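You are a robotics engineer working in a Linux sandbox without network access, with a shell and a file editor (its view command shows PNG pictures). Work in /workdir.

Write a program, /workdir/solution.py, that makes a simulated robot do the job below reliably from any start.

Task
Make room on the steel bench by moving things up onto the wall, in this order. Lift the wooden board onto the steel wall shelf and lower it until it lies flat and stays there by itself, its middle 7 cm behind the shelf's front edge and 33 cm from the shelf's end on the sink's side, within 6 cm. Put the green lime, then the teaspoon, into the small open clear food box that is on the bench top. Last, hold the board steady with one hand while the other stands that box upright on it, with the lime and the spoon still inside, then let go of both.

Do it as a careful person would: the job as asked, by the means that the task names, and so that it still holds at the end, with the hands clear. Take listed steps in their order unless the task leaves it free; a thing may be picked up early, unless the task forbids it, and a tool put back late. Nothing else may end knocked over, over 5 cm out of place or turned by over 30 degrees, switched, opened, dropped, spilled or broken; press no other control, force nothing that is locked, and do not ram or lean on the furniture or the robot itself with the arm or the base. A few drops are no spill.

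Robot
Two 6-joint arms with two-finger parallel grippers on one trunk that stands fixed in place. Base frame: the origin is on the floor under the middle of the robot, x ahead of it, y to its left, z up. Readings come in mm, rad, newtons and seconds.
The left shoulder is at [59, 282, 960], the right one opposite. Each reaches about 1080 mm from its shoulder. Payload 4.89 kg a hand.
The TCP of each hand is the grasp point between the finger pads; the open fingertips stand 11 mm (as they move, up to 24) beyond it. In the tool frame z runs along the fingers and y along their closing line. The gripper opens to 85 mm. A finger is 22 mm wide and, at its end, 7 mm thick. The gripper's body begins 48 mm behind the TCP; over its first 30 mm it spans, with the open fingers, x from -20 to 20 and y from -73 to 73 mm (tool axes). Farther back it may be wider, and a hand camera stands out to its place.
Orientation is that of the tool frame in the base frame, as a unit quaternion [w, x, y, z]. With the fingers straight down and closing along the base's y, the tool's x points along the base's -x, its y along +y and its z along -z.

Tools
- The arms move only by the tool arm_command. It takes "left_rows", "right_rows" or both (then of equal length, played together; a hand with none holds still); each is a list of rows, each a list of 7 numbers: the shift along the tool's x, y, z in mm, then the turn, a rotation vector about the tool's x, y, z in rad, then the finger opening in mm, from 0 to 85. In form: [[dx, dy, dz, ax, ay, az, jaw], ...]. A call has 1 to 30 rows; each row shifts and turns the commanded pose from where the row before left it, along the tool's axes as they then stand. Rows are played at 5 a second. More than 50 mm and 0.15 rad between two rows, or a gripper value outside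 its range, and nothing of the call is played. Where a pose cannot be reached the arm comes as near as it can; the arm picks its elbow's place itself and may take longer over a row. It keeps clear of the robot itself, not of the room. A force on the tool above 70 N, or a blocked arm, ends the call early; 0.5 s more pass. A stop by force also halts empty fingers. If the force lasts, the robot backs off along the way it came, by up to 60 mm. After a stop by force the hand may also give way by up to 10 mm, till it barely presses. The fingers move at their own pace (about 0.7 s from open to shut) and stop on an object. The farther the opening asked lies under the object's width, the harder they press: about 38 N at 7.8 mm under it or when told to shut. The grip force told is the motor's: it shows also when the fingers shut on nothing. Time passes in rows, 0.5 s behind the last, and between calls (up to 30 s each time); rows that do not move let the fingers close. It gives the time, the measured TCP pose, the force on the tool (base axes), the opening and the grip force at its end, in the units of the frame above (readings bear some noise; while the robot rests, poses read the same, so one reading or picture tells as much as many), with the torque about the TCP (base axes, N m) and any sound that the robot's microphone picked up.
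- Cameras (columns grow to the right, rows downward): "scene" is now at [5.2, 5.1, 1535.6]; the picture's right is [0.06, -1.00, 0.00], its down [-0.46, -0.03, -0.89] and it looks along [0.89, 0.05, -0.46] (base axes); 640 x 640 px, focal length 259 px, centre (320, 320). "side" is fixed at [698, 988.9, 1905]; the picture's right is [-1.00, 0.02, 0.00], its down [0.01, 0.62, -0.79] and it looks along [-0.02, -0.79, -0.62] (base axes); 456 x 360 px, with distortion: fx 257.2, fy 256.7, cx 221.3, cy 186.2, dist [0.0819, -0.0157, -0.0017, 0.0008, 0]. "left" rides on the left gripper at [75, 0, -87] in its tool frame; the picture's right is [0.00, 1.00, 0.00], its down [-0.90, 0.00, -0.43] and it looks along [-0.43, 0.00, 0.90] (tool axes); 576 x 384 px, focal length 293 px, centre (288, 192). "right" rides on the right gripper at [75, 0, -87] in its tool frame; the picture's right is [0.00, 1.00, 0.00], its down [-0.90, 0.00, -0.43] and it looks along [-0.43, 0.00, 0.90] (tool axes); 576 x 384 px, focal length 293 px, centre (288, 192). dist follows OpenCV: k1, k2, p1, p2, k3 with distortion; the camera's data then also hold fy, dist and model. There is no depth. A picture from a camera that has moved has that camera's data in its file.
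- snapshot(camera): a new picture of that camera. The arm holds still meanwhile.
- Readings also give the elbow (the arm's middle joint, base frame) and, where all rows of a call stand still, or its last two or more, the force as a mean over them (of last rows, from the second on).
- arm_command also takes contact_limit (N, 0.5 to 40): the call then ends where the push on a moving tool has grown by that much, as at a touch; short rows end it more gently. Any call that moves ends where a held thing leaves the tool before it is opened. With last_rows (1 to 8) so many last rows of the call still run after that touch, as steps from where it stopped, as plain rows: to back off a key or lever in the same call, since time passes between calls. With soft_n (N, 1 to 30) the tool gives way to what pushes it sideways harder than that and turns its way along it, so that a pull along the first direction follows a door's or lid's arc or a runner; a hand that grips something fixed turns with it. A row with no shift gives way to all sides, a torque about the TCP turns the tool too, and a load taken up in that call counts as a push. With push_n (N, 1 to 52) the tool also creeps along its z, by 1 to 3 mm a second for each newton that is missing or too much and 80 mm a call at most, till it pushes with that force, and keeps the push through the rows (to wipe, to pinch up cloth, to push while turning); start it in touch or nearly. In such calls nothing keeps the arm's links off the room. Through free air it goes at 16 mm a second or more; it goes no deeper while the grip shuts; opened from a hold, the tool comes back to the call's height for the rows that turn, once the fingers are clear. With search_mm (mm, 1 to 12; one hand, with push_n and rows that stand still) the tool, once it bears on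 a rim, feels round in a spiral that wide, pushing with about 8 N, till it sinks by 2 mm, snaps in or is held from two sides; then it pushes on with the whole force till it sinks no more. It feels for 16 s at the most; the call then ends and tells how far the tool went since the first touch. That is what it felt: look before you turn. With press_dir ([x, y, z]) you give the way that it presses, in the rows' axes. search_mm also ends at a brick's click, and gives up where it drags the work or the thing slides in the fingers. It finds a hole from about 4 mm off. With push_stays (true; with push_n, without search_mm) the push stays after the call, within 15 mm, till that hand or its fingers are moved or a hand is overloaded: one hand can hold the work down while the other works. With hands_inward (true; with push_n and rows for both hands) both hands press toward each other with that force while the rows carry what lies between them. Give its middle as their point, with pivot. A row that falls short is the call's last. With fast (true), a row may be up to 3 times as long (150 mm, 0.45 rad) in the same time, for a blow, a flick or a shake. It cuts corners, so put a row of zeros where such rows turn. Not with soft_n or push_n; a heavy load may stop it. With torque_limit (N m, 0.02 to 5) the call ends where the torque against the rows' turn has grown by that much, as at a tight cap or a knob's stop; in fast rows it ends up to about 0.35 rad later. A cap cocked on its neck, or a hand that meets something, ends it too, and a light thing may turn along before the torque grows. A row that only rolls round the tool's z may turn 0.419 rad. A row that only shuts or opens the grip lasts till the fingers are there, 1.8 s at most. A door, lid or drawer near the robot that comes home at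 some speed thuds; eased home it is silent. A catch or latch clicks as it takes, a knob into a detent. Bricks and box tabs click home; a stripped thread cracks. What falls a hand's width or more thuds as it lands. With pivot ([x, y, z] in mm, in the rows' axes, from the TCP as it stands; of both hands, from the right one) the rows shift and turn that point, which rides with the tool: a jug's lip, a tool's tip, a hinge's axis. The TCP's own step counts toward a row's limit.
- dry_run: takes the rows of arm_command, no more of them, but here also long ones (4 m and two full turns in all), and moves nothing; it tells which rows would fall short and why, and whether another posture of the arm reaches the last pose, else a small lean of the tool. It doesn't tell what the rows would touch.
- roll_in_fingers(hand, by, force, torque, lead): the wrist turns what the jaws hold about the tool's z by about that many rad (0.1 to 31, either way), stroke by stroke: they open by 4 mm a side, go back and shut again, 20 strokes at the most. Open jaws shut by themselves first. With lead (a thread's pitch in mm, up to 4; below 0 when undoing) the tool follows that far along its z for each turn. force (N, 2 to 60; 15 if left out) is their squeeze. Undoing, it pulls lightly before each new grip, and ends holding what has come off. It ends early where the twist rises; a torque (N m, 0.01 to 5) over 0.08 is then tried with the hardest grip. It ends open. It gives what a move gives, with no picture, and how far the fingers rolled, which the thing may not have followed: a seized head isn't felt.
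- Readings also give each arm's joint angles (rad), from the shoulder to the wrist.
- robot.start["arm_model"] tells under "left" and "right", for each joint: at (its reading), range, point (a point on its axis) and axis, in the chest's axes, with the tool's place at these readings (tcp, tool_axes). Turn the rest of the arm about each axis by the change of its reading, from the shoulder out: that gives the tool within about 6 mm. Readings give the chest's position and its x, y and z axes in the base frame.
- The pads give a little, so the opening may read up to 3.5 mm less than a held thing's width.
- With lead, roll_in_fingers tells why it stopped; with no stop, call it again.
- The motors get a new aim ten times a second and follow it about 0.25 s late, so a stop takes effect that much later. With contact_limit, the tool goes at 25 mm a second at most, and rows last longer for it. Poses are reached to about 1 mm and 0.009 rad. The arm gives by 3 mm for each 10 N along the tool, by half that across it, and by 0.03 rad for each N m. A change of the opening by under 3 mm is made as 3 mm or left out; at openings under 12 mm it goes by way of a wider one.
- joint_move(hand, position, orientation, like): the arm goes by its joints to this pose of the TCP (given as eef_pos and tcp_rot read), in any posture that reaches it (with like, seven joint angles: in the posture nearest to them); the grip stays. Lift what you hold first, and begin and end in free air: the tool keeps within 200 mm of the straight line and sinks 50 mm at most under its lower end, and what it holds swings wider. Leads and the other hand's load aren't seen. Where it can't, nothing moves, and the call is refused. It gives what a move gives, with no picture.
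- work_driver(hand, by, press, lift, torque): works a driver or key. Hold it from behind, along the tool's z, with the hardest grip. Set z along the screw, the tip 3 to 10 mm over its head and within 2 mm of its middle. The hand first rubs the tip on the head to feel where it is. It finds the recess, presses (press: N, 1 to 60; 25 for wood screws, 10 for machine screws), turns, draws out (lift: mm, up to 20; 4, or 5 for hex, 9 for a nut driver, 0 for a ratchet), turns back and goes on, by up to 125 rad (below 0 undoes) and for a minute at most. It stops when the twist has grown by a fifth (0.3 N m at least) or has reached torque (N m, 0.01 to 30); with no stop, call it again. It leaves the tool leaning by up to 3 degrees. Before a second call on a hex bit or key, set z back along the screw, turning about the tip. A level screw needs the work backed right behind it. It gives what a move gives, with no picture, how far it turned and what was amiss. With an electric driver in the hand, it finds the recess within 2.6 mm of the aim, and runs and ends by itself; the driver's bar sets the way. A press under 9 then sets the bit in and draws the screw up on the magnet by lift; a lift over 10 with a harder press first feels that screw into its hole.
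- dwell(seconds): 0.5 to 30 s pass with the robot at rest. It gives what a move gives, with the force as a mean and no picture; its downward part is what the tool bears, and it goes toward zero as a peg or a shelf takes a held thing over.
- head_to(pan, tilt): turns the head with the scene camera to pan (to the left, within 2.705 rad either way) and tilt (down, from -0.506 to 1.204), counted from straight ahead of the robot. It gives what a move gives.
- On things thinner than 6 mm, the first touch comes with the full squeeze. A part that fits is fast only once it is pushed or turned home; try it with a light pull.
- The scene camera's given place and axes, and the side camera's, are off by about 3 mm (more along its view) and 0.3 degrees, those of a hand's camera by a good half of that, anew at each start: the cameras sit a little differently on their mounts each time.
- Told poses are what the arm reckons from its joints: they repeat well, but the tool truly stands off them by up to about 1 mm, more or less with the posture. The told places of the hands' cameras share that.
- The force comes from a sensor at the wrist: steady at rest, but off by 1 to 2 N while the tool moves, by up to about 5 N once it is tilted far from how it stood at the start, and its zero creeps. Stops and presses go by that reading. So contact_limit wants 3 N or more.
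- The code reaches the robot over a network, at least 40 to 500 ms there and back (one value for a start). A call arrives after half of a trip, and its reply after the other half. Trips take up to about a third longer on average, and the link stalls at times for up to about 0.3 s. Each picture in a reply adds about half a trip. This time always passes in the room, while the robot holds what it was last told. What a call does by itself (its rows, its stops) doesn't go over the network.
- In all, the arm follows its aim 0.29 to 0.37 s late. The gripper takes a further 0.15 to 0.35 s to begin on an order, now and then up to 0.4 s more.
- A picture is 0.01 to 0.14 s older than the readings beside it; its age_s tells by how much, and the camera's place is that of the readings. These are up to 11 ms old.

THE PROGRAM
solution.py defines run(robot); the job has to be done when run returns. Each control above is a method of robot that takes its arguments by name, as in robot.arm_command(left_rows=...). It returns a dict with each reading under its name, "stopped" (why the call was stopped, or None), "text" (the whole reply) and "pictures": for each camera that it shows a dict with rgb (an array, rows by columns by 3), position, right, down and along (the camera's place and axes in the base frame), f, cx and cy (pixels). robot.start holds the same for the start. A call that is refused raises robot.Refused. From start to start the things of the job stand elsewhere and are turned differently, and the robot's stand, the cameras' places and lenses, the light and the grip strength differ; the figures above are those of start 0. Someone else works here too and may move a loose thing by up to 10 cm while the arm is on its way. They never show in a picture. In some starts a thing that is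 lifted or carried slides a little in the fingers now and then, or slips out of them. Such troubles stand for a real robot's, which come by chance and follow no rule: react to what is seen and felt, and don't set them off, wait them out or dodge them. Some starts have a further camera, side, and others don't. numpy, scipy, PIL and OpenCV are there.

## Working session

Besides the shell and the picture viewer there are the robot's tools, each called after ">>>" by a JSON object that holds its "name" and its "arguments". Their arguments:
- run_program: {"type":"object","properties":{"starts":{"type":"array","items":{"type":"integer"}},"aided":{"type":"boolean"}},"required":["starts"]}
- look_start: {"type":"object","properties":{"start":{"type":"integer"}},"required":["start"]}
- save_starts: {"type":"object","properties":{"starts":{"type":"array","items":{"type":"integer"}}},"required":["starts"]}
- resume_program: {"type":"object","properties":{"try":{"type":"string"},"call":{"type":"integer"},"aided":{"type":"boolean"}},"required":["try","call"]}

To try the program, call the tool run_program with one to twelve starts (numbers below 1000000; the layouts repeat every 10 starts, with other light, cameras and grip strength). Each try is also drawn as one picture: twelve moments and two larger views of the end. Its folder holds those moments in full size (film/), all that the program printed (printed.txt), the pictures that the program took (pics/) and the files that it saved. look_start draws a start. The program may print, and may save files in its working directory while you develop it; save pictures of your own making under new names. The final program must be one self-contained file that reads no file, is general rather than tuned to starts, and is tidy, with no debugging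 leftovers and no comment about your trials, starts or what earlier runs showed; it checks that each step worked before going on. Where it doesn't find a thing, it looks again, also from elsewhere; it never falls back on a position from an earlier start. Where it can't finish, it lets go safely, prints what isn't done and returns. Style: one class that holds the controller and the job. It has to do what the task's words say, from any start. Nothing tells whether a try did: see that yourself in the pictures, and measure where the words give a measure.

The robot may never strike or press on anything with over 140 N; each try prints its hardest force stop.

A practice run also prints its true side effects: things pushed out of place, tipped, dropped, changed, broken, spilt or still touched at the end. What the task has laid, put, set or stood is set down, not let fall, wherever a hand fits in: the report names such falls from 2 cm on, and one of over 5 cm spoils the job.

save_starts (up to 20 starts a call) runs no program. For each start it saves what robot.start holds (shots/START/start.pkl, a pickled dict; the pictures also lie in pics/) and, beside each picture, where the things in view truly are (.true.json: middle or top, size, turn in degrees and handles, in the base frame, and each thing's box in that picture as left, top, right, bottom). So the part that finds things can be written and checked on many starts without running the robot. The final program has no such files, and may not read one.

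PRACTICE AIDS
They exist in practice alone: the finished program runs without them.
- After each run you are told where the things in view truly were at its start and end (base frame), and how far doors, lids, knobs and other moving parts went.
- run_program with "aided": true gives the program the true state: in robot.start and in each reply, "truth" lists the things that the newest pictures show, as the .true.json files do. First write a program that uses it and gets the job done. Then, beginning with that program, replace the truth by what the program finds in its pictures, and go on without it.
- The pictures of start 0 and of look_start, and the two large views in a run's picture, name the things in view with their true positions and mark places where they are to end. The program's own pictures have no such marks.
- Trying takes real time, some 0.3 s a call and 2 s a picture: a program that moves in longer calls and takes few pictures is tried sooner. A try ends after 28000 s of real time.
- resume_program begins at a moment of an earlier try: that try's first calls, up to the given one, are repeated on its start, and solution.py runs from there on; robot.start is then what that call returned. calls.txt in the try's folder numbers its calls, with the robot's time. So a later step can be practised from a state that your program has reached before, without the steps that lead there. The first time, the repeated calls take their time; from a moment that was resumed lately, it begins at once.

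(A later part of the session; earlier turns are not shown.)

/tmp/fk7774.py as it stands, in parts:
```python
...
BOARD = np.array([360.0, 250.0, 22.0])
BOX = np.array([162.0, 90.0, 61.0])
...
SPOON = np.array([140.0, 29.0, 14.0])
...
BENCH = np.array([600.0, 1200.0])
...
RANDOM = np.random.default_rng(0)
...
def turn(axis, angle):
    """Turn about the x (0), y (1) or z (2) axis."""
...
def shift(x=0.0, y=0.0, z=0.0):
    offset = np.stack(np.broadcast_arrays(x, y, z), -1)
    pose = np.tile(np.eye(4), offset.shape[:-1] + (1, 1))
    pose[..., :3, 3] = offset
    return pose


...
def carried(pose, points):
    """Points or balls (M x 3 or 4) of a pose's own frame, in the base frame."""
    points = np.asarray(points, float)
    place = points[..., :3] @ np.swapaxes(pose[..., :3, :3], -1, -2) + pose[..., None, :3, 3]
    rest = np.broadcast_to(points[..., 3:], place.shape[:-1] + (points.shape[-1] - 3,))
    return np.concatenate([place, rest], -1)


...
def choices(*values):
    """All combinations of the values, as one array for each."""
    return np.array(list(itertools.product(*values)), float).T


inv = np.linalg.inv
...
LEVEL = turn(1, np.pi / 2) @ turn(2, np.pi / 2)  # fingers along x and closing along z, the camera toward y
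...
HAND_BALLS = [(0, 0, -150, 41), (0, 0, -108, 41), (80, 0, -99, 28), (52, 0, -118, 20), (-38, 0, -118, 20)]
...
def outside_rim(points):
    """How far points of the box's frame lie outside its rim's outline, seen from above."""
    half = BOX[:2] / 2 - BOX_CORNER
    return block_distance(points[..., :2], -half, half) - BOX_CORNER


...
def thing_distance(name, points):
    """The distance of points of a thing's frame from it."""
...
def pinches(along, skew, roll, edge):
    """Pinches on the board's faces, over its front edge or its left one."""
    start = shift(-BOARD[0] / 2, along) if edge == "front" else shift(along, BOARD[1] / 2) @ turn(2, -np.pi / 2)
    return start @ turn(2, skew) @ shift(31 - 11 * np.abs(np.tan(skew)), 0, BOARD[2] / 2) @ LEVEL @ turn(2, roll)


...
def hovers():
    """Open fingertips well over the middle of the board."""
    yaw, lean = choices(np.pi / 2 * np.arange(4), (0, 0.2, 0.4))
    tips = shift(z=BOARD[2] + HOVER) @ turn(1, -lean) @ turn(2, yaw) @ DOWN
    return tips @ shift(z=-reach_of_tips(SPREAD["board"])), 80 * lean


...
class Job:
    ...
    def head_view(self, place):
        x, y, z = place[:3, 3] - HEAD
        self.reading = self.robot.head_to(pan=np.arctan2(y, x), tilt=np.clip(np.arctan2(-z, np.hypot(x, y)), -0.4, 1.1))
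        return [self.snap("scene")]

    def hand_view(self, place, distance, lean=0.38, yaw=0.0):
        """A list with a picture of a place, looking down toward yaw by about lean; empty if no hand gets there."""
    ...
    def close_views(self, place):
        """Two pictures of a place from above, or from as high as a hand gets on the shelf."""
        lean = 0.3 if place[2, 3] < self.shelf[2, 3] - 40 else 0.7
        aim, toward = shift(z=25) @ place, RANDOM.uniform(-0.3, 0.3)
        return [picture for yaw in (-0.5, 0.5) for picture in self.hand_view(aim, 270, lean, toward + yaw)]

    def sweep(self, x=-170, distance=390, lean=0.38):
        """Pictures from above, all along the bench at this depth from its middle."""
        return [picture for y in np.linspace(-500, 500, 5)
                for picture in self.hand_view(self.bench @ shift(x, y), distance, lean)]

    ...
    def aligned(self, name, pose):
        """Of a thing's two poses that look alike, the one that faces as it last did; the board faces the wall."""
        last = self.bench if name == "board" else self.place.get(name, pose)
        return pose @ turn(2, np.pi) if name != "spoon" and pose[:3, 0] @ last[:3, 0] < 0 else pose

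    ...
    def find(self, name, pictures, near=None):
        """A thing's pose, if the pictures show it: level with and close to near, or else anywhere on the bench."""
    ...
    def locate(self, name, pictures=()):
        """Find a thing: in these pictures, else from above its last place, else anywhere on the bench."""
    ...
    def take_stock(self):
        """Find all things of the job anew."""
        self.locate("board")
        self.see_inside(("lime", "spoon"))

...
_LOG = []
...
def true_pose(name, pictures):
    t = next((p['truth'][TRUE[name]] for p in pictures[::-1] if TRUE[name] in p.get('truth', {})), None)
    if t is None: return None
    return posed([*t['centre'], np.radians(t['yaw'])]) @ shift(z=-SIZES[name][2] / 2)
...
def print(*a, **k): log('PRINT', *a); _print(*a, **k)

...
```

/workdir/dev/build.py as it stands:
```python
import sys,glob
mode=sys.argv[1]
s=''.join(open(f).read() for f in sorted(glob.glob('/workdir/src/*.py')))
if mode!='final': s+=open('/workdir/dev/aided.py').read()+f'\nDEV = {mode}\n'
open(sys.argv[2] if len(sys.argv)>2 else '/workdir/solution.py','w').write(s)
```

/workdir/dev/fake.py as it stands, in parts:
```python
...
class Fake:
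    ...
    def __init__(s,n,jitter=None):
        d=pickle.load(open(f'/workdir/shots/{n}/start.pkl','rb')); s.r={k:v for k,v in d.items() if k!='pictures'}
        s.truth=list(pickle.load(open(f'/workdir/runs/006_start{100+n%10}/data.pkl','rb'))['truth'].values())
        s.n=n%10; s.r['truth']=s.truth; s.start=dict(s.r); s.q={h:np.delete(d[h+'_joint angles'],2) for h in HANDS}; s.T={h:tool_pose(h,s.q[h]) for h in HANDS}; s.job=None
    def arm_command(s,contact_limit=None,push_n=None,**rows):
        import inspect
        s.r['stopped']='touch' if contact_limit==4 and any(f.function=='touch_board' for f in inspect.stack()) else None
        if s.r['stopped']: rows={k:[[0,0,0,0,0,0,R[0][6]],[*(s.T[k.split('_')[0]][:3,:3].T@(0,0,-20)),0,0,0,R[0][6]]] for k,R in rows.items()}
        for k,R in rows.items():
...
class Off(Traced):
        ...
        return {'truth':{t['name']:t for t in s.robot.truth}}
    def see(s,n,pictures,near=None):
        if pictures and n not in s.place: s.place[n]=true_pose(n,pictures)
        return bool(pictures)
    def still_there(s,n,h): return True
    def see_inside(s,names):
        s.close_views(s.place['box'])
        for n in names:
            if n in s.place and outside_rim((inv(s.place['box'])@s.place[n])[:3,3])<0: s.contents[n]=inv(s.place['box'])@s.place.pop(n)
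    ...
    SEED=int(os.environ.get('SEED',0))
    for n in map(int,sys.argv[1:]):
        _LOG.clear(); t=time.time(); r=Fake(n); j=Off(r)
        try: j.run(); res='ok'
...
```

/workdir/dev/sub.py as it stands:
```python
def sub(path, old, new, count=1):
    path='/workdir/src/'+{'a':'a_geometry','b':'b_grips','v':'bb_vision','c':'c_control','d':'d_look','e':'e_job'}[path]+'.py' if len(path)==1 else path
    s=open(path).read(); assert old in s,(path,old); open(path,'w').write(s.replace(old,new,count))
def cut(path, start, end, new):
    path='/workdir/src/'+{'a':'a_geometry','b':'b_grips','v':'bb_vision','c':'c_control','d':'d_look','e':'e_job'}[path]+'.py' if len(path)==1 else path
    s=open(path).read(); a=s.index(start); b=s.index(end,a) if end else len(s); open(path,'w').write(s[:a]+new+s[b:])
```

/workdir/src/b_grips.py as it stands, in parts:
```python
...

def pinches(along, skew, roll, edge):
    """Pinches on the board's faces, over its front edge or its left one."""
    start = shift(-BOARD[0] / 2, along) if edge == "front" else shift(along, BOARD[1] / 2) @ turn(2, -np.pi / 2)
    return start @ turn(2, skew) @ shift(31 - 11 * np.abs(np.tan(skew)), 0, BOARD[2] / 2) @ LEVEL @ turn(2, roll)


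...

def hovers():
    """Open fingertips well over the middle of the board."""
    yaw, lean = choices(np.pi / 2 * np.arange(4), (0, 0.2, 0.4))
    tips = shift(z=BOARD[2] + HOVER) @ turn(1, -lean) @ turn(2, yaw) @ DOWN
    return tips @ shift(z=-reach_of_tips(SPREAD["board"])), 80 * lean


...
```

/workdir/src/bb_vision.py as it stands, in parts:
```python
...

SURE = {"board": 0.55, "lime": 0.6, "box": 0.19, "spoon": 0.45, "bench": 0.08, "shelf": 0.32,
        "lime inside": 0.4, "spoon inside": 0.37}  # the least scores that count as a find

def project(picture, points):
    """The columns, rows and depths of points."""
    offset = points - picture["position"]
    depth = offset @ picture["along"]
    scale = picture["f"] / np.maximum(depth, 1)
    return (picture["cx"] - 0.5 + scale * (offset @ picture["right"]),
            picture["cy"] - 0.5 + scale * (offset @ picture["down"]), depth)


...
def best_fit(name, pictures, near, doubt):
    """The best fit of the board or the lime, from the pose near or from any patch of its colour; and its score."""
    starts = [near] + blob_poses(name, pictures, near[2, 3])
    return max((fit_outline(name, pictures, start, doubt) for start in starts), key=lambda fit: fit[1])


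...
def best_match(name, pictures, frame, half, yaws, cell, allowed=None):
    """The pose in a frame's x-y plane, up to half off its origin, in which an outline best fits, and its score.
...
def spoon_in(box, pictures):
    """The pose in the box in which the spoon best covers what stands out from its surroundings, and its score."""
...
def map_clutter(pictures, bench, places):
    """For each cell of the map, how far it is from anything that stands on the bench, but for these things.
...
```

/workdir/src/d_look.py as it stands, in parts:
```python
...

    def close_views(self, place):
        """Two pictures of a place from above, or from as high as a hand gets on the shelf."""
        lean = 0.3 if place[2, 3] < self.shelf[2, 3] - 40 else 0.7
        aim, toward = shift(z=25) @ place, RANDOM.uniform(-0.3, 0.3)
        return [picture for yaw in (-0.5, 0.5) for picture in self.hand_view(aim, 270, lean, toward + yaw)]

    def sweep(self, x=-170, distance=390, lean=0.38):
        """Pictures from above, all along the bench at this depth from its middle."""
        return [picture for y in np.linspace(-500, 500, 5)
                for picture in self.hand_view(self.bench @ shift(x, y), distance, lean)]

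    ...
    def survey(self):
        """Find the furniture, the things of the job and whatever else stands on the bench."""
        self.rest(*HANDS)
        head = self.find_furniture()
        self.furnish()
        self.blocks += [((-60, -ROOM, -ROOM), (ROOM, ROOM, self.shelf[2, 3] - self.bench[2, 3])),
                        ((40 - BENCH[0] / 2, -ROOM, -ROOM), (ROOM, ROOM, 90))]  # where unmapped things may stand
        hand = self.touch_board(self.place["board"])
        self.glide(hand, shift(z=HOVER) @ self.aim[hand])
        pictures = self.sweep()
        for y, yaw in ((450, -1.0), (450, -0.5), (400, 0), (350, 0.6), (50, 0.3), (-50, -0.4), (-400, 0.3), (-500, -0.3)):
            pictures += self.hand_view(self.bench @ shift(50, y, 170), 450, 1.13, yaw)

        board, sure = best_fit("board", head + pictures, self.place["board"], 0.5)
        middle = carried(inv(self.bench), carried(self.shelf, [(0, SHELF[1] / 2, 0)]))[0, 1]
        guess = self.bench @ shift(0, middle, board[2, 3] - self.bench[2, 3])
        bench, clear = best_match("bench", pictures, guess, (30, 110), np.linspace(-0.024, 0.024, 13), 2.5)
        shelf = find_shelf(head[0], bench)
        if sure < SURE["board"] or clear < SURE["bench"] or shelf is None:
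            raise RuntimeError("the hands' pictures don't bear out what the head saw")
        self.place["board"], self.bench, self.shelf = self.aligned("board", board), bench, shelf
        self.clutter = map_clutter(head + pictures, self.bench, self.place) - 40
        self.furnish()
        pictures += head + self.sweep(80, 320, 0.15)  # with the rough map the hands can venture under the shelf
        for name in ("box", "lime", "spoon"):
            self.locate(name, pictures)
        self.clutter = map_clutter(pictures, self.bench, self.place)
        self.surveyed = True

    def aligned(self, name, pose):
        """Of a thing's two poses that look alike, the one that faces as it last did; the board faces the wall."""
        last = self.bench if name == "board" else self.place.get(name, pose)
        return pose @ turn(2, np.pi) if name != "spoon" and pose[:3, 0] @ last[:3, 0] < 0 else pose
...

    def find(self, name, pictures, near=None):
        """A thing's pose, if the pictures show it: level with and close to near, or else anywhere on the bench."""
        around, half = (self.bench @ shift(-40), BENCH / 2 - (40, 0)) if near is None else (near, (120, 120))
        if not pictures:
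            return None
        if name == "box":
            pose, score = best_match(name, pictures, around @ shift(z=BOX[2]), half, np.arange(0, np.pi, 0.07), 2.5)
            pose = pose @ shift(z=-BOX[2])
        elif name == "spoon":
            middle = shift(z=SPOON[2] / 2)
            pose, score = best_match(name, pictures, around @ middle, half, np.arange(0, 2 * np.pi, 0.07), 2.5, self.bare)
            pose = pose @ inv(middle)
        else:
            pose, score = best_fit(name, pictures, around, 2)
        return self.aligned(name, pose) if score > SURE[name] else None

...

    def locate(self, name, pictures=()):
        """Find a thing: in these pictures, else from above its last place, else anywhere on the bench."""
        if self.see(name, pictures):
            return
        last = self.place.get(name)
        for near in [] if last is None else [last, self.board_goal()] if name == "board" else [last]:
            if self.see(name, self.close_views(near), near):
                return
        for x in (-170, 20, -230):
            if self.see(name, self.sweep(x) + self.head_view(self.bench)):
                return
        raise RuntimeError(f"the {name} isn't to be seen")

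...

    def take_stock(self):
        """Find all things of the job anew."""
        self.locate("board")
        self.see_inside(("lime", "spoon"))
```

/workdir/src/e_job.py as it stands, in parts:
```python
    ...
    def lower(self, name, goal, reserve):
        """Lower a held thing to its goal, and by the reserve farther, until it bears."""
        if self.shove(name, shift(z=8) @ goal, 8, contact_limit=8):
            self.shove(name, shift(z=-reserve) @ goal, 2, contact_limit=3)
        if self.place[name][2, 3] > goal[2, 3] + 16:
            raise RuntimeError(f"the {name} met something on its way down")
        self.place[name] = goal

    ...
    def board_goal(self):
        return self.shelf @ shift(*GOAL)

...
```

```bash
cd /workdir; python - <<'E'
exec(open('dev/sub.py').read())
cut('b','def pinches(','def hovers(','''def pinches(edge, along, skew, roll, costs):
    """Pinches on the board's faces, over its front edge or its left one, that keep the camera off that edge."""
    start = shift(-BOARD[0] / 2, along) if edge == "front" else shift(along, BOARD[1] / 2) @ turn(2, -np.pi / 2)
    grips = start @ turn(2, skew) @ shift(31 - 11 * np.abs(np.tan(skew)), 0, BOARD[2] / 2) @ LEVEL @ turn(2, roll)
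    balls = carried(grips, HAND_BALLS)
    gaps = (thing_distance("board", balls[..., :3]) - balls[..., 3]).min(-1)
    return grips[gaps > -5], (costs + 2 * np.clip(12 - gaps, 0, None))[gaps > -5]


def front_grips():
    along, skew, roll = choices(np.arange(-90, 31, 15), np.arange(-0.75, 0.76, 0.125), (0, np.pi))
    return pinches("front", along, skew, roll, 0.3 * np.abs(along + 70) + 25 * skew ** 2)


def side_grips(middle):
    along, skew, roll = choices((-30, -15, 0, 10), np.arange(0.1, 0.91, 0.1), (0, np.pi))
    return pinches("left", middle + along, skew, roll, 0.3 * np.abs(along) + 25 * np.abs(skew - 0.5))


''')
sub('e','> goal[2, 3] + 16:','> goal[2, 3] + 26:')
# looking
cut('v','SURE = {','\n\ndef project','''# The least scores that count as a find. Close pictures show the box on the bench far better than others do.
SURE = {"board": 0.55, "lime": 0.6, "box": 0.19, "spoon": 0.45, "bench": 0.08, "shelf": 0.32,
        "box from close by": 0.33, "lime inside": 0.42, "spoon inside": 0.42}
''')
cut('d','    def close_views(','    def sweep(','')
cut('d','    def find(self, name','    def still_there(','''    def find(self, name, pictures, near=None, least=None):
        """A thing's pose, if the pictures show it: level with and close to near, or else anywhere on the bench."""
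        around, half = (self.bench @ shift(-40), BENCH / 2 - (40, 0)) if near is None else (near, (120, 120))
        if not pictures:
            return None
        if name == "box":
            pose, score = best_match(name, pictures, around @ shift(z=BOX[2]), half, np.arange(0, np.pi, 0.07), 2.5)
            pose = pose @ shift(z=-BOX[2])
        elif name == "spoon":
            middle = shift(z=SPOON[2] / 2)
            pose, score = best_match(name, pictures, around @ middle, half, np.arange(0, 2 * np.pi, 0.07), 2.5, self.bare)
            pose = pose @ inv(middle)
        else:
            pose, score = best_fit(name, pictures, around, 2)
        return self.aligned(name, pose) if score > (least or SURE[name]) else None

    def look_at(self, name, near):
        """Take a thing's place from two close pictures of where it may be; gives them if they show it."""
        up = near[2, 3] > self.shelf[2, 3] - 40
        distance, lean = (270, 0.3) if not up else (270, 0.7) if name == "board" else (215, 0.55)
        aim, toward = shift(z=25) @ near, RANDOM.uniform(-0.3, 0.3)
        pictures = [picture for yaw in (-0.5, 0.5) for picture in self.hand_view(aim, distance, lean, toward + yaw)]
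        pose = self.find(name, pictures, near, None if up else SURE.get(name + " from close by"))
        if pose is None:
            return []
        self.place[name] = pose
        return pictures

''')
cut('d','    def locate(self','    def take_stock(','''    def locate(self, name):
        """Find a thing from close by: at its last place, else wherever on the bench it seems to be."""
        last = [self.place[name]] if name in self.place else []
        for near in last + ([self.board_goal()] if name == "board" else last):
            if pictures := self.look_at(name, near):
                return pictures
        for x in (-170, 20, -230):
            near = self.find(name, self.sweep(x) + self.head_view(self.bench))
            if near is not None and (pictures := self.look_at(name, near)):
                return pictures
        raise RuntimeError(f"the {name} isn't to be seen")

    def see_inside(self, names):
        """Look into the box: note which of these things are in it, and find the others on the bench."""
        missing = list(names)
        for _ in range(2):
            pictures, box = self.locate("box"), self.place["box"]
            for name in missing[:]:
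                pose, score = spoon_in(box, pictures) if name == "spoon" else best_fit(name, pictures, shift(z=4) @ box, 2)
                least = SURE[name + " inside"] * (0.78 if name in self.contents else 1)
                if score > least and outside_rim((inv(box) @ pose)[:3, 3]) < -8:
                    self.contents[name] = inv(box) @ pose
                    self.place.pop(name, None)
                    missing.remove(name)
            if not missing:
                return
        for name in missing:
            self.locate(name)
            self.contents.pop(name, None)

''')
sub('d','''        for name in ("box", "lime", "spoon"):
            self.locate(name, pictures)
        self.clutter = map_clutter(pictures, self.bench, self.place)
''','''        for name in ("box", "lime", "spoon"):
            pose = self.find(name, pictures)
            if pose is None:
                self.locate(name)
            else:
                self.place[name] = pose
        self.clutter = map_clutter(pictures, self.bench, self.place)
''')
cut('/workdir/dev/fake.py','    def see(s,n','    def still_there','''    def find(s,n,pictures,near=None,least=None):
        return None if not pictures else s.place[n] if n in s.place else true_pose(n,pictures)
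''')
sub('/workdir/dev/fake.py',"s.close_views(s.place['box'])","s.locate('box')")
E
grep -n "close_views\|self.see(" src/*.py dev/*.py; python --version; dev/fakes | grep -v Done; for n in 0 1 2 3 4 5 6 7 8 9; do grep -B4 -m1 "^pinch right" /tmp/fake/log$n.txt | grep "^ pinch" | tail -2 | cut -c1-100 | tr '\n' ' '; echo; tail -40 /tmp/fake/log$n.txt | grep "^view" | tail -2 | tr '\n' ' '; echo; done
```

```text
Python 3.13.15
0 ok clock 537.5 cpu 49.4 takes 3 mishaps 0 views 28 jumps 0 missed 0
1 ok clock 543.6 cpu 50.3 takes 3 mishaps 0 views 28 jumps 0 missed 0
2 ok clock 742.5 cpu 86.0 takes 4 mishaps 0 views 32 jumps 0 missed 0
3 ok clock 677.2 cpu 55.8 takes 4 mishaps 0 views 30 jumps 0 missed 0
4 ok clock 633.4 cpu 53.8 takes 4 mishaps 0 views 30 jumps 0 missed 0
5 ok clock 645.6 cpu 58.9 takes 4 mishaps 0 views 30 jumps 0 missed 0
6 ok clock 671.5 cpu 50.3 takes 4 mishaps 0 views 30 jumps 0 missed 0
7 ok clock 677.9 cpu 64.8 takes 4 mishaps 0 views 30 jumps 0 missed 0
8 ok clock 653.4 cpu 50.6 takes 4 mishaps 0 views 30 jumps 0 missed 0
9 ok clock 686.2 cpu 43.5 takes 4 mishaps 0 views 30 jumps 0 missed 0
 pinch right 32.23 True [-152.69  -81.97   11.  ] z [ 0.97 -0.25  0.  ] x [ 0.25  0.97 -0.  ]  pinch left 19.22 False [  9.11 111.29  11.  ] z [ 0.72 -0.7   0.  ] x [ 0.7   0.72 -0.  ] 
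view right [-161. -116.  699.] [ 0.68 -0.32 -0.66] view right [-110. -245.  740.] [ 0.44  0.28 -0.85] 
 pinch right 78.42 True [-155.18    9.77   11.  ] z [0.93 0.37 0.  ] x [-0.37  0.93 -0.  ]  pinch left 45.68 False [  9.11 111.29  11.  ] z [ 0.72 -0.7   0.  ] x [ 0.7   0.72 -0.  ] 
view right [ -73. -153.  740.] [ 0.5  -0.15 -0.85] view right [ -50. -258.  740.] [ 0.4   0.34 -0.85] 
 pinch right 97.45 True [-158.07   -3.02   11.  ] z [0.88 0.48 0.  ] x [ 0.48 -0.88  0.  ]  pinch left 47.84 False [  8.42 114.35  11.  ] z [ 0.78 -0.62  0.  ] x [ 0.62  0.78 -0.  ] 
view right [ -70. -145.  740.] [ 0.49 -0.19 -0.85] view right [-133. -253.  673.] [ 0.78  0.32 -0.54] 
 pinch right 56.57 True [-155.18  -50.23   11.  ] z [0.93 0.37 0.  ] x [-0.37  0.93 -0.  ]  pinch left 35.17 False [  8.42 114.35  11.  ] z [ 0.78 -0.62  0.  ] x [ 0.62  0.78 -0.  ] 
view left [ -71. -147.  740.] [ 0.49 -0.18 -0.85] view right [ -54. -253.  740.] [ 0.42  0.32 -0.85] 
 pinch right 78.46 True [-155.18    9.77   11.  ] z [0.93 0.37 0.  ] x [-0.37  0.93 -0.  ]  pinch left 45.68 False [  9.11 111.29  11.  ] z [ 0.72 -0.7   0.  ] x [ 0.7   0.72 -0.  ] 
view right [ -67. -137.  740.] [ 0.47 -0.22 -0.85] view right [ -60. -245.  740.] [ 0.44  0.28 -0.85] 
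 pinch right 78.42 True [-155.18    9.77   11.  ] z [0.93 0.37 0.  ] x [-0.37  0.93 -0.  ]  pinch left 45.68 False [  9.11 111.29  11.  ] z [ 0.72 -0.7   0.  ] x [ 0.7   0.72 -0.  ] 
view right [ -75. -161.  740.] [ 0.51 -0.11 -0.85] view right [ -62. -242.  740.] [ 0.45  0.27 -0.85] 
 pinch right 35.55 True [-149.  -75.   11.] z [1. 0. 0.] x [ 0.  1. -0.]  pinch left 24.08 False [  8.42 114.35  11.  ] z [ 0.78 -0.62  0.  ] x [ 0.62  0.78 -0.  ] 
view right [ -74. -156.  740.] [ 0.51 -0.13 -0.85] view right [ -48. -261.  740.] [ 0.39  0.35 -0.85] 
 pinch right 78.46 True [-155.18    9.77   11.  ] z [0.93 0.37 0.  ] x [-0.37  0.93 -0.  ]  pinch left 45.7 False [  9.11 111.29  11.  ] z [ 0.72 -0.7   0.  ] x [ 0.7   0.72 -0.  ] 
view left [ -46. -107.  740.] [ 0.37 -0.36 -0.85] view right [-141. -226.  673.] [ 0.82  0.19 -0.54] 
 pinch right 46.99 True [-150.61  -56.31   11.  ] z [0.99 0.12 0.  ] x [-0.12  0.99 -0.  ]  pinch left 28.16 False [  8.42 114.35  11.  ] z [ 0.78 -0.62  0.  ] x [ 0.62  0.78 -0.  ] 
view right [ -75. -160.  740.] [ 0.51 -0.12 -0.85] view right [ -45. -264.  740.] [ 0.37  0.37 -0.85] 
 pinch right 32.15 True [-155.18  -84.77   11.  ] z [ 0.93 -0.37  0.  ] x [-0.37 -0.93  0.  ]  pinch left 21.74 False [  8.42 114.35  11.  ] z [ 0.78 -0.62  0.  ] x [ 0.62  0.78 -0.  ] 
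view right [ -97. -170.  721.] [ 0.62 -0.19 -0.76] view right [ -71. -300.  721.] [ 0.49  0.42 -0.76] 
```

```bash
cd /workdir; python - <<'E'
exec(open('dev/sub.py').read())
sub('/workdir/dev/fake.py',"s.n=n%10;","""s.n=n%10
        if jitter:
            x,y,_=next(t for t in s.truth if t['name']=='wall shelf top')['top']; d3=np.array([jitter[0]+146-x,jitter[1]-y,0])
            s.truth=[{k:(list(np.array(v)+d3) if k in ('centre','top') else v) for k,v in t.items()} for t in s.truth]
       """)
sub('/workdir/dev/fake.py',"""    for n in map(int,sys.argv[1:]):
        _LOG.clear(); t=time.time(); r=Fake(n); j=Off(r)""","""    for a in sys.argv[1:]:
        n,*jit=map(int,a.split(','))
        _LOG.clear(); t=time.time(); r=Fake(n,jit); j=Off(r); n=a""")
E
python - <<'E' > /tmp/cases.txt
import random
random.seed(1)
C=[(sx,sy) for sx in (550,900,500,850,600,800,650,750,700) for sy in (-80,-30,20,70,120,170)]
print(' '.join(f'{random.randrange(10)},{sx},{sy}' for sx,sy in C))
E
export OMP_NUM_THREADS=1; nohup nice -n 19 python dev/fake.py $(cat /tmp/cases.txt) > /tmp/grid.txt 2>&1 &
sleep 60; cat /tmp/grid.txt; python dev/build.py Recorded
```

```text
(no output)
```

>>> {"name": "run_program", "arguments": {"starts": [180,181,182,183,184,185,186,187,188,189], "aided": true}}

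```text
start 180: the program ran to its end; ended at 740 s after 230 calls; force stops 0; side effects: none; picture: runs/022_start180/film.png
truly, at the start (base frame, mm): wooden board middle [660.0, -167.0, 911.0], turned 180.0 degrees; wall shelf top top [996.0, 20.0, 1410.0], turned -90.0 degrees; lime middle [663.0, -390.0, 923.0], turned -137.0 degrees; food box middle [675.0, 69.0, 930.0], turned -30.0 degrees; teaspoon middle [651.0, 523.0, 907.0], turned -11.0 degrees; board top [660.0, -167.0, 922.0], turned 180.0 degrees; blender speed dial middle [805.0, 470.0, 985.0], turned to 0.0 degrees (shut 0.0, open 120.0); blender lid middle [898.0, 470.0, 1262.0], turned -90.0 degrees; blender jug middle [898.0, 445.0, 1153.0], turned -90.0 degrees
truly, at the end (base frame, mm): wooden board middle [912.0, -132.0, 1421.0], turned -176.0 degrees; wall shelf top top [996.0, 20.0, 1410.0], turned -90.0 degrees; lime middle [811.0, -166.0, 1459.0], turned 141.0 degrees; food box middle [826.0, -151.0, 1462.0], turned -131.0 degrees; teaspoon middle [834.0, -148.0, 1469.0], turned 66.0 degrees; board top [912.0, -132.0, 1432.0], turned -176.0 degrees
truly, parts that move: blender speed dial turns from 0 (shut) to 120 (open) degrees: 0 at the start, 0 to 0 on the way, 0 at the end; blender drive turns from 0 (shut) to 180 (open) degrees: -0 at the start, -0 to -0 on the way, -0 at the end
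Done.

start 181: the program ran to its end; ended at 749 s after 246 calls; force stops 0; side effects: none; picture: runs/022_start181/film.png
truly, at the start (base frame, mm): wooden board middle [410.0, -117.0, 911.0], turned 180.0 degrees; wall shelf top top [746.0, 70.0, 1410.0], turned -90.0 degrees; lime middle [407.0, -376.0, 923.0], turned -113.0 degrees; food box middle [470.0, 118.0, 930.0], turned 136.0 degrees; teaspoon middle [421.0, 521.0, 907.0], turned -24.0 degrees; board top [410.0, -117.0, 922.0], turned 180.0 degrees; blender lid middle [648.0, 520.0, 1262.0], turned -90.0 degrees; blender jug middle [648.0, 495.0, 1153.0], turned -90.0 degrees; chilli jar middle [698.0, 260.0, 1460.0], turned -69.0 degrees; paprika jar middle [698.0, 330.0, 1460.0], turned -76.0 degrees; pestle middle [675.0, 174.0, 994.0], turned -94.0 degrees; oregano jar middle [698.0, 400.0, 1460.0], turned -83.0 degrees; blender drive middle [648.0, 520.0, 1046.0], turned to -0.0 degrees (shut 0.0, open 180.0); lid middle [698.0, 260.0, 1504.0], turned -69.0 degrees; lid middle [698.0, 330.0, 1504.0], turned -76.0 degrees; blender speed dial middle [555.0, 520.0, 985.0], turned to 0.0 degrees (shut 0.0, open 120.0)
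truly, at the end (base frame, mm): wooden board middle [669.0, -96.0, 1421.0], turned -179.0 degrees; wall shelf top top [746.0, 70.0, 1410.0], turned -90.0 degrees; lime middle [605.0, -102.0, 1459.0], turned -112.0 degrees; food box middle [632.0, -110.0, 1462.0], turned 155.0 degrees; teaspoon middle [643.0, -101.0, 1461.0], turned -41.0 degrees; board top [669.0, -96.0, 1432.0], turned -179.0 degrees; blender lid middle [648.0, 520.0, 1262.0], turned -90.0 degrees; blender jug middle [648.0, 495.0, 1153.0], turned -90.0 degrees; blender speed dial middle [555.0, 520.0, 985.0], turned to 0.0 degrees (shut 0.0, open 120.0); blender middle [648.0, 520.0, 975.0], turned -90.0 degrees; cumin jar middle [698.0, 470.0, 1460.0], turned -90.0 degrees; oregano jar middle [698.0, 400.0, 1460.0], turned -83.0 degrees; lid middle [698.0, 470.0, 1504.0], turned -90.0 degrees; paprika jar middle [698.0, 330.0, 1460.0], turned -76.0 degrees; lid middle [698.0, 400.0, 1504.0], turned -83.0 degrees
truly, parts that move: blender drive turns from 0 (shut) to 180 (open) degrees: -0 at the start, -0 to -0 on the way, -0 at the end; blender speed dial turns from 0 (shut) to 120 (open) degrees: 0 at the start, 0 to 0 on the way, 0 at the end
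Mishap: the spoon was not carried all the way.
Done.

start 182: the program ran to its end; ended at 912 s after 272 calls; force stops 0; side effects: none; picture: runs/022_start182/film.png
truly, at the start (base frame, mm): wooden board middle [360.0, -117.0, 911.0], turned 180.0 degrees; wall shelf top top [696.0, 70.0, 1410.0], turned -90.0 degrees; lime middle [547.0, -421.0, 923.0], turned -88.0 degrees; food box middle [332.0, 157.0, 930.0], turned 75.0 degrees; teaspoon middle [406.0, 460.0, 907.0], turned -75.0 degrees; board top [360.0, -117.0, 922.0], turned 180.0 degrees; blender lid middle [598.0, 520.0, 1262.0], turned -90.0 degrees; blender jug middle [598.0, 495.0, 1153.0], turned -90.0 degrees; chilli jar middle [648.0, 260.0, 1460.0], turned -69.0 degrees; paprika jar middle [648.0, 330.0, 1460.0], turned -76.0 degrees; pestle middle [625.0, 174.0, 994.0], turned -94.0 degrees; blender speed dial middle [505.0, 520.0, 985.0], turned to 0.0 degrees (shut 0.0, open 120.0); oregano jar middle [648.0, 400.0, 1460.0], turned -83.0 degrees; blender drive middle [598.0, 520.0, 1046.0], turned to -0.0 degrees (shut 0.0, open 180.0); lid middle [648.0, 260.0, 1504.0], turned -69.0 degrees; lid middle [648.0, 330.0, 1504.0], turned -76.0 degrees
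truly, at the end (base frame, mm): wooden board middle [621.0, -106.0, 1421.0], turned 179.0 degrees; wall shelf top top [696.0, 70.0, 1410.0], turned -90.0 degrees; lime middle [568.0, -116.0, 1459.0], turned 59.0 degrees; food box middle [588.0, -122.0, 1462.0], turned 156.0 degrees; teaspoon middle [592.0, -128.0, 1472.0], turned -32.0 degrees; board top [621.0, -106.0, 1432.0], turned 179.0 degrees; blender lid middle [598.0, 520.0, 1262.0], turned -90.0 degrees; blender jug middle [598.0, 495.0, 1153.0], turned -90.0 degrees; blender speed dial middle [505.0, 520.0, 985.0], turned to 0.0 degrees (shut 0.0, open 120.0); blender drive middle [598.0, 520.0, 1046.0], turned to -0.0 degrees (shut 0.0, open 180.0); blender middle [598.0, 520.0, 975.0], turned -90.0 degrees; cumin jar middle [648.0, 470.0, 1460.0], turned -90.0 degrees; oregano jar middle [648.0, 400.0, 1460.0], turned -83.0 degrees; lid middle [648.0, 470.0, 1504.0], turned -90.0 degrees; paprika jar middle [648.0, 330.0, 1460.0], turned -76.0 degrees; lid middle [648.0, 400.0, 1504.0], turned -83.0 degrees
truly, parts that move: blender speed dial turns from 0 (shut) to 120 (open) degrees: 0 at the start, 0 to 0 on the way, 0 at the end; blender drive turns from 0 (shut) to 180 (open) degrees: -0 at the start, -0 to -0 on the way, -0 at the end
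Done.

start 183: the program ran to its end; ended at 831 s after 268 calls; force stops 0; side effects: none; picture: runs/022_start183/film.png
truly, at the start (base frame, mm): wooden board middle [410.0, -67.0, 911.0], turned 180.0 degrees; wall shelf top top [746.0, 120.0, 1410.0], turned -90.0 degrees; lime middle [386.0, -347.0, 923.0], turned -73.0 degrees; food box middle [339.0, 427.0, 930.0], turned -80.0 degrees; teaspoon middle [508.0, 358.0, 907.0], turned 81.0 degrees; board top [410.0, -67.0, 922.0], turned 180.0 degrees; chilli jar middle [698.0, 310.0, 1460.0], turned -69.0 degrees; pestle middle [675.0, 224.0, 994.0], turned -94.0 degrees; paprika jar middle [698.0, 380.0, 1460.0], turned -76.0 degrees; blender lid middle [648.0, 570.0, 1262.0], turned -90.0 degrees; blender jug middle [648.0, 545.0, 1153.0], turned -90.0 degrees; lid middle [698.0, 310.0, 1504.0], turned -69.0 degrees; oregano jar middle [698.0, 450.0, 1460.0], turned -83.0 degrees; mortar middle [672.0, 190.0, 945.0], turned -120.0 degrees; lid middle [698.0, 380.0, 1504.0], turned -76.0 degrees; blender drive middle [648.0, 570.0, 1046.0], turned to -0.0 degrees (shut 0.0, open 180.0)
truly, at the end (base frame, mm): wooden board middle [666.0, -43.0, 1421.0], turned -178.0 degrees; wall shelf top top [746.0, 120.0, 1410.0], turned -90.0 degrees; lime middle [603.0, -64.0, 1459.0], turned 81.0 degrees; food box middle [627.0, -60.0, 1462.0], turned 2.0 degrees; teaspoon middle [633.0, -73.0, 1468.0], turned 10.0 degrees; board top [666.0, -43.0, 1432.0], turned -178.0 degrees; blender lid middle [648.0, 570.0, 1262.0], turned -90.0 degrees; blender jug middle [648.0, 545.0, 1153.0], turned -90.0 degrees; blender speed dial middle [555.0, 570.0, 985.0], turned to 0.0 degrees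 (shut 0.0, open 120.0); cumin jar middle [698.0, 520.0, 1460.0], turned -90.0 degrees; blender middle [648.0, 570.0, 975.0], turned -90.0 degrees; oregano jar middle [698.0, 450.0, 1460.0], turned -83.0 degrees; paprika jar middle [698.0, 380.0, 1460.0], turned -76.0 degrees; lid middle [698.0, 520.0, 1504.0], turned -90.0 degrees; lid middle [698.0, 450.0, 1504.0], turned -83.0 degrees; chilli jar middle [698.0, 310.0, 1460.0], turned -69.0 degrees
truly, parts that move: blender drive turns from 0 (shut) to 180 (open) degrees: -0 at the start, -0 to -0 on the way, -0 at the end; blender speed dial turns from 0 (shut) to 120 (open) degrees: 0 at the start, 0 to 0 on the way, 0 at the end
Done.

start 184: the program ran to its end; ended at 841 s after 265 calls; force stops 0; side effects: none; picture: runs/022_start184/film.png
truly, at the start (base frame, mm): wooden board middle [410.0, -117.0, 911.0], turned 180.0 degrees; wall shelf top top [746.0, 70.0, 1410.0], turned -90.0 degrees; lime middle [560.0, -446.0, 923.0], turned -57.0 degrees; food box middle [557.0, 372.0, 930.0], turned -177.0 degrees; teaspoon middle [481.0, 157.0, 907.0], turned -129.0 degrees; board top [410.0, -117.0, 922.0], turned 180.0 degrees; blender lid middle [648.0, 520.0, 1262.0], turned -90.0 degrees; blender jug middle [648.0, 495.0, 1153.0], turned -90.0 degrees; chilli jar middle [698.0, 260.0, 1460.0], turned -69.0 degrees; paprika jar middle [698.0, 330.0, 1460.0], turned -76.0 degrees; pestle middle [675.0, 174.0, 994.0], turned -94.0 degrees; oregano jar middle [698.0, 400.0, 1460.0], turned -83.0 degrees; blender drive middle [648.0, 520.0, 1046.0], turned to -0.0 degrees (shut 0.0, open 180.0); lid middle [698.0, 260.0, 1504.0], turned -69.0 degrees; lid middle [698.0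, 330.0, 1504.0], turned -76.0 degrees; blender speed dial middle [555.0, 520.0, 985.0], turned to 0.0 degrees (shut 0.0, open 120.0)
truly, at the end (base frame, mm): wooden board middle [667.0, -90.0, 1421.0], turned 180.0 degrees; wall shelf top top [746.0, 70.0, 1410.0], turned -90.0 degrees; lime middle [610.0, -92.0, 1459.0], turned 58.0 degrees; food box middle [629.0, -102.0, 1462.0], turned 156.0 degrees; teaspoon middle [635.0, -107.0, 1471.0], turned -31.0 degrees; board top [667.0, -90.0, 1432.0], turned 180.0 degrees; blender lid middle [648.0, 520.0, 1262.0], turned -90.0 degrees; blender jug middle [648.0, 495.0, 1153.0], turned -90.0 degrees; blender speed dial middle [555.0, 520.0, 985.0], turned to 0.0 degrees (shut 0.0, open 120.0); blender middle [648.0, 520.0, 975.0], turned -90.0 degrees; cumin jar middle [698.0, 470.0, 1460.0], turned -90.0 degrees; oregano jar middle [698.0, 400.0, 1460.0], turned -83.0 degrees; lid middle [698.0, 470.0, 1504.0], turned -90.0 degrees; paprika jar middle [698.0, 330.0, 1460.0], turned -76.0 degrees; lid middle [698.0, 400.0, 1504.0], turned -83.0 degrees
truly, parts that move: blender drive turns from 0 (shut) to 180 (open) degrees: -0 at the start, -0 to -0 on the way, -0 at the end; blender speed dial turns from 0 (shut) to 120 (open) degrees: 0 at the start, 0 to 0 on the way, 0 at the end
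Done.

start 185: the program ran to its end; ended at 852 s after 240 calls; force stops 0; side effects: none; picture: runs/022_start185/film.png
truly, at the start (base frame, mm): wooden board middle [410.0, -117.0, 911.0], turned 180.0 degrees; wall shelf top top [746.0, 70.0, 1410.0], turned -90.0 degrees; lime middle [331.0, -505.0, 923.0], turned 79.0 degrees; food box middle [464.0, 240.0, 930.0], turned 16.0 degrees; teaspoon middle [646.0, 355.0, 907.0], turned 35.0 degrees; board top [410.0, -117.0, 922.0], turned 180.0 degrees; blender lid middle [648.0, 520.0, 1262.0], turned -90.0 degrees; blender jug middle [648.0, 495.0, 1153.0], turned -90.0 degrees; chilli jar middle [698.0, 260.0, 1460.0], turned -69.0 degrees; paprika jar middle [698.0, 330.0, 1460.0], turned -76.0 degrees; pestle middle [675.0, 174.0, 994.0], turned -94.0 degrees; oregano jar middle [698.0, 400.0, 1460.0], turned -83.0 degrees; blender drive middle [648.0, 520.0, 1046.0], turned to -0.0 degrees (shut 0.0, open 180.0); lid middle [698.0, 260.0, 1504.0], turned -69.0 degrees; lid middle [698.0, 330.0, 1504.0], turned -76.0 degrees; blender speed dial middle [555.0, 520.0, 985.0], turned to 0.0 degrees (shut 0.0, open 120.0)
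truly, at the end (base frame, mm): wooden board middle [668.0, -99.0, 1421.0], turned -180.0 degrees; wall shelf top top [746.0, 70.0, 1410.0], turned -90.0 degrees; lime middle [611.0, -96.0, 1459.0], turned -150.0 degrees; food box middle [631.0, -116.0, 1462.0], turned -45.0 degrees; teaspoon middle [633.0, -118.0, 1470.0], turned -46.0 degrees; board top [668.0, -99.0, 1432.0], turned -180.0 degrees; blender lid middle [648.0, 520.0, 1262.0], turned -90.0 degrees; blender jug middle [648.0, 495.0, 1153.0], turned -90.0 degrees; blender speed dial middle [555.0, 520.0, 985.0], turned to 0.0 degrees (shut 0.0, open 120.0); blender middle [648.0, 520.0, 975.0], turned -90.0 degrees; cumin jar middle [698.0, 470.0, 1460.0], turned -90.0 degrees; oregano jar middle [698.0, 400.0, 1460.0], turned -83.0 degrees; lid middle [698.0, 470.0, 1504.0], turned -90.0 degrees; paprika jar middle [698.0, 330.0, 1460.0], turned -76.0 degrees; lid middle [698.0, 400.0, 1504.0], turned -83.0 degrees
truly, parts that move: blender drive turns from 0 (shut) to 180 (open) degrees: -0 at the start, -0 to -0 on the way, -0 at the end; blender speed dial turns from 0 (shut) to 120 (open) degrees: 0 at the start, 0 to 0 on the way, 0 at the end
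Done.

start 186: the program ran to its end; ended at 1171 s after 357 calls; force stops 0; side effects: none; picture: runs/022_start186/film.png
truly, at the start (base frame, mm): wooden board middle [510.0, -117.0, 911.0], turned 180.0 degrees; wall shelf top top [846.0, 70.0, 1410.0], turned -90.0 degrees; lime middle [498.0, -439.0, 923.0], turned 140.0 degrees; food box middle [475.0, 281.0, 930.0], turned 64.0 degrees; teaspoon middle [515.0, 486.0, 907.0], turned 11.0 degrees; board top [510.0, -117.0, 922.0], turned 180.0 degrees; blender lid middle [748.0, 520.0, 1262.0], turned -90.0 degrees; blender jug middle [748.0, 495.0, 1153.0], turned -90.0 degrees; chilli jar middle [798.0, 260.0, 1460.0], turned -69.0 degrees; paprika jar middle [798.0, 330.0, 1460.0], turned -76.0 degrees; blender speed dial middle [655.0, 520.0, 985.0], turned to 0.0 degrees (shut 0.0, open 120.0); pestle middle [775.0, 174.0, 994.0], turned -94.0 degrees; oregano jar middle [798.0, 400.0, 1460.0], turned -83.0 degrees; lid middle [798.0, 260.0, 1504.0], turned -69.0 degrees; lid middle [798.0, 330.0, 1504.0], turned -76.0 degrees; cumin jar middle [798.0, 470.0, 1460.0], turned -90.0 degrees
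truly, at the end (base frame, mm): wooden board middle [767.0, -100.0, 1421.0], turned -179.0 degrees; wall shelf top top [846.0, 70.0, 1410.0], turned -90.0 degrees; lime middle [713.0, -113.0, 1459.0], turned -96.0 degrees; food box middle [732.0, -115.0, 1462.0], turned 180.0 degrees; teaspoon middle [737.0, -115.0, 1471.0], turned -2.0 degrees; board top [767.0, -100.0, 1432.0], turned -179.0 degrees; blender lid middle [748.0, 520.0, 1262.0], turned -90.0 degrees; blender speed dial middle [655.0, 520.0, 985.0], turned to 0.0 degrees (shut 0.0, open 120.0); blender jug middle [748.0, 495.0, 1153.0], turned -90.0 degrees
truly, parts that move: blender speed dial turns from 0 (shut) to 120 (open) degrees: 0 at the start, 0 to 0 on the way, 0 at the end; blender drive turns from 0 (shut) to 180 (open) degrees: -0 at the start, -0 to -0 on the way, -0 at the end
Mishap: the box was not carried all the way.
Mishap: the spoon was not carried all the way.
Done.

start 187: the program ran to its end; ended at 795 s after 249 calls; force stops 0; side effects: none; picture: runs/022_start187/film.png
truly, at the start (base frame, mm): wooden board middle [410.0, -117.0, 911.0], turned 180.0 degrees; wall shelf top top [746.0, 70.0, 1410.0], turned -90.0 degrees; lime middle [566.0, -315.0, 923.0], turned -45.0 degrees; food box middle [476.0, 176.0, 930.0], turned 179.0 degrees; teaspoon middle [490.0, 471.0, 907.0], turned -135.0 degrees; board top [410.0, -117.0, 922.0], turned 180.0 degrees; blender lid middle [648.0, 520.0, 1262.0], turned -90.0 degrees; blender jug middle [648.0, 495.0, 1153.0], turned -90.0 degrees; chilli jar middle [698.0, 260.0, 1460.0], turned -69.0 degrees; paprika jar middle [698.0, 330.0, 1460.0], turned -76.0 degrees; pestle middle [675.0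, 174.0, 994.0], turned -94.0 degrees; oregano jar middle [698.0, 400.0, 1460.0], turned -83.0 degrees; blender drive middle [648.0, 520.0, 1046.0], turned to -0.0 degrees (shut 0.0, open 180.0); lid middle [698.0, 260.0, 1504.0], turned -69.0 degrees; lid middle [698.0, 330.0, 1504.0], turned -76.0 degrees; blender speed dial middle [555.0, 520.0, 985.0], turned to 0.0 degrees (shut 0.0, open 120.0)
truly, at the end (base frame, mm): wooden board middle [667.0, -98.0, 1421.0], turned 180.0 degrees; wall shelf top top [746.0, 70.0, 1410.0], turned -90.0 degrees; lime middle [613.0, -101.0, 1459.0], turned 63.0 degrees; food box middle [635.0, -117.0, 1462.0], turned 154.0 degrees; teaspoon middle [639.0, -114.0, 1471.0], turned -35.0 degrees; board top [667.0, -98.0, 1432.0], turned 180.0 degrees; blender lid middle [648.0, 520.0, 1262.0], turned -90.0 degrees; blender jug middle [648.0, 495.0, 1153.0], turned -90.0 degrees; blender speed dial middle [555.0, 520.0, 985.0], turned to 0.0 degrees (shut 0.0, open 120.0); blender middle [648.0, 520.0, 975.0], turned -90.0 degrees; cumin jar middle [698.0, 470.0, 1460.0], turned -90.0 degrees; oregano jar middle [698.0, 400.0, 1460.0], turned -83.0 degrees; lid middle [698.0, 470.0, 1504.0], turned -90.0 degrees; paprika jar middle [698.0, 330.0, 1460.0], turned -76.0 degrees; lid middle [698.0, 400.0, 1504.0], turned -83.0 degrees
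truly, parts that move: blender drive turns from 0 (shut) to 180 (open) degrees: -0 at the start, -0 to -0 on the way, -0 at the end; blender speed dial turns from 0 (shut) to 120 (open) degrees: 0 at the start, 0 to 0 on the way, 0 at the end
Done.

start 188: the program ran to its end; ended at 939 s after 264 calls; force stops 0; side effects: none; picture: runs/022_start188/film.png
truly, at the start (base frame, mm): wooden board middle [460.0, -117.0, 911.0], turned 180.0 degrees; wall shelf top top [796.0, 70.0, 1410.0], turned -90.0 degrees; lime middle [448.0, -447.0, 923.0], turned -2.0 degrees; food box middle [467.0, 367.0, 930.0], turned -146.0 degrees; teaspoon middle [693.0, 327.0, 907.0], turned 26.0 degrees; board top [460.0, -117.0, 922.0], turned 180.0 degrees; blender lid middle [698.0, 520.0, 1262.0], turned -90.0 degrees; blender jug middle [698.0, 495.0, 1153.0], turned -90.0 degrees; chilli jar middle [748.0, 260.0, 1460.0], turned -69.0 degrees; paprika jar middle [748.0, 330.0, 1460.0], turned -76.0 degrees; pestle middle [725.0, 174.0, 994.0], turned -94.0 degrees; oregano jar middle [748.0, 400.0, 1460.0], turned -83.0 degrees; blender drive middle [698.0, 520.0, 1046.0], turned to -0.0 degrees (shut 0.0, open 180.0); blender speed dial middle [605.0, 520.0, 985.0], turned to 0.0 degrees (shut 0.0, open 120.0); lid middle [748.0, 260.0, 1504.0], turned -69.0 degrees; lid middle [748.0, 330.0, 1504.0], turned -76.0 degrees
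truly, at the end (base frame, mm): wooden board middle [719.0, -93.0, 1421.0], turned -179.0 degrees; wall shelf top top [796.0, 70.0, 1410.0], turned -90.0 degrees; lime middle [666.0, -104.0, 1459.0], turned 74.0 degrees; food box middle [685.0, -110.0, 1462.0], turned 159.0 degrees; teaspoon middle [686.0, -114.0, 1472.0], turned -18.0 degrees; board top [719.0, -93.0, 1432.0], turned -179.0 degrees; blender lid middle [698.0, 520.0, 1262.0], turned -90.0 degrees; blender speed dial middle [605.0, 520.0, 985.0], turned to 0.0 degrees (shut 0.0, open 120.0); blender jug middle [698.0, 495.0, 1153.0], turned -90.0 degrees; blender middle [698.0, 520.0, 975.0], turned -90.0 degrees; cumin jar middle [748.0, 470.0, 1460.0], turned -90.0 degrees
truly, parts that move: blender drive turns from 0 (shut) to 180 (open) degrees: -0 at the start, -0 to -0 on the way, -0 at the end; blender speed dial turns from 0 (shut) to 120 (open) degrees: 0 at the start, 0 to 0 on the way, 0 at the end
Done.

start 189: the program ran to its end; ended at 1178 s after 359 calls; force stops 0; side effects: none; picture: runs/022_start189/film.png
truly, at the start (base frame, mm): wooden board middle [610.0, -217.0, 911.0], turned 180.0 degrees; wall shelf top top [946.0, -30.0, 1410.0], turned -90.0 degrees; lime middle [856.0, -431.0, 923.0], turned 59.0 degrees; food box middle [626.0, 183.0, 930.0], turned 37.0 degrees; teaspoon middle [614.0, 433.0, 907.0], turned 53.0 degrees; board top [610.0, -217.0, 922.0], turned 180.0 degrees; blender lid middle [848.0, 420.0, 1262.0], turned -90.0 degrees; blender speed dial middle [755.0, 420.0, 985.0], turned to 0.0 degrees (shut 0.0, open 120.0); blender jug middle [848.0, 395.0, 1153.0], turned -90.0 degrees; blender drive middle [848.0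, 420.0, 1046.0], turned to -0.0 degrees (shut 0.0, open 180.0); blender middle [848.0, 420.0, 975.0], turned -90.0 degrees; oregano jar middle [898.0, 300.0, 1460.0], turned -83.0 degrees; paprika jar middle [898.0, 230.0, 1460.0], turned -76.0 degrees
truly, at the end (base frame, mm): wooden board middle [863.0, -194.0, 1421.0], turned -177.0 degrees; wall shelf top top [946.0, -30.0, 1410.0], turned -90.0 degrees; lime middle [821.0, -204.0, 1459.0], turned 81.0 degrees; food box middle [832.0, -210.0, 1462.0], turned -19.0 degrees; teaspoon middle [836.0, -214.0, 1473.0], turned -18.0 degrees; board top [863.0, -194.0, 1432.0], turned -177.0 degrees
truly, parts that move: blender speed dial turns from 0 (shut) to 120 (open) degrees: 0 at the start, 0 to 0 on the way, 0 at the end; blender drive turns from 0 (shut) to 180 (open) degrees: -0 at the start, -0 to -0 on the way, -0 at the end
Mishap: there is no way to carry the spoon.
Mishap: the spoon was not carried all the way.
Done.
```

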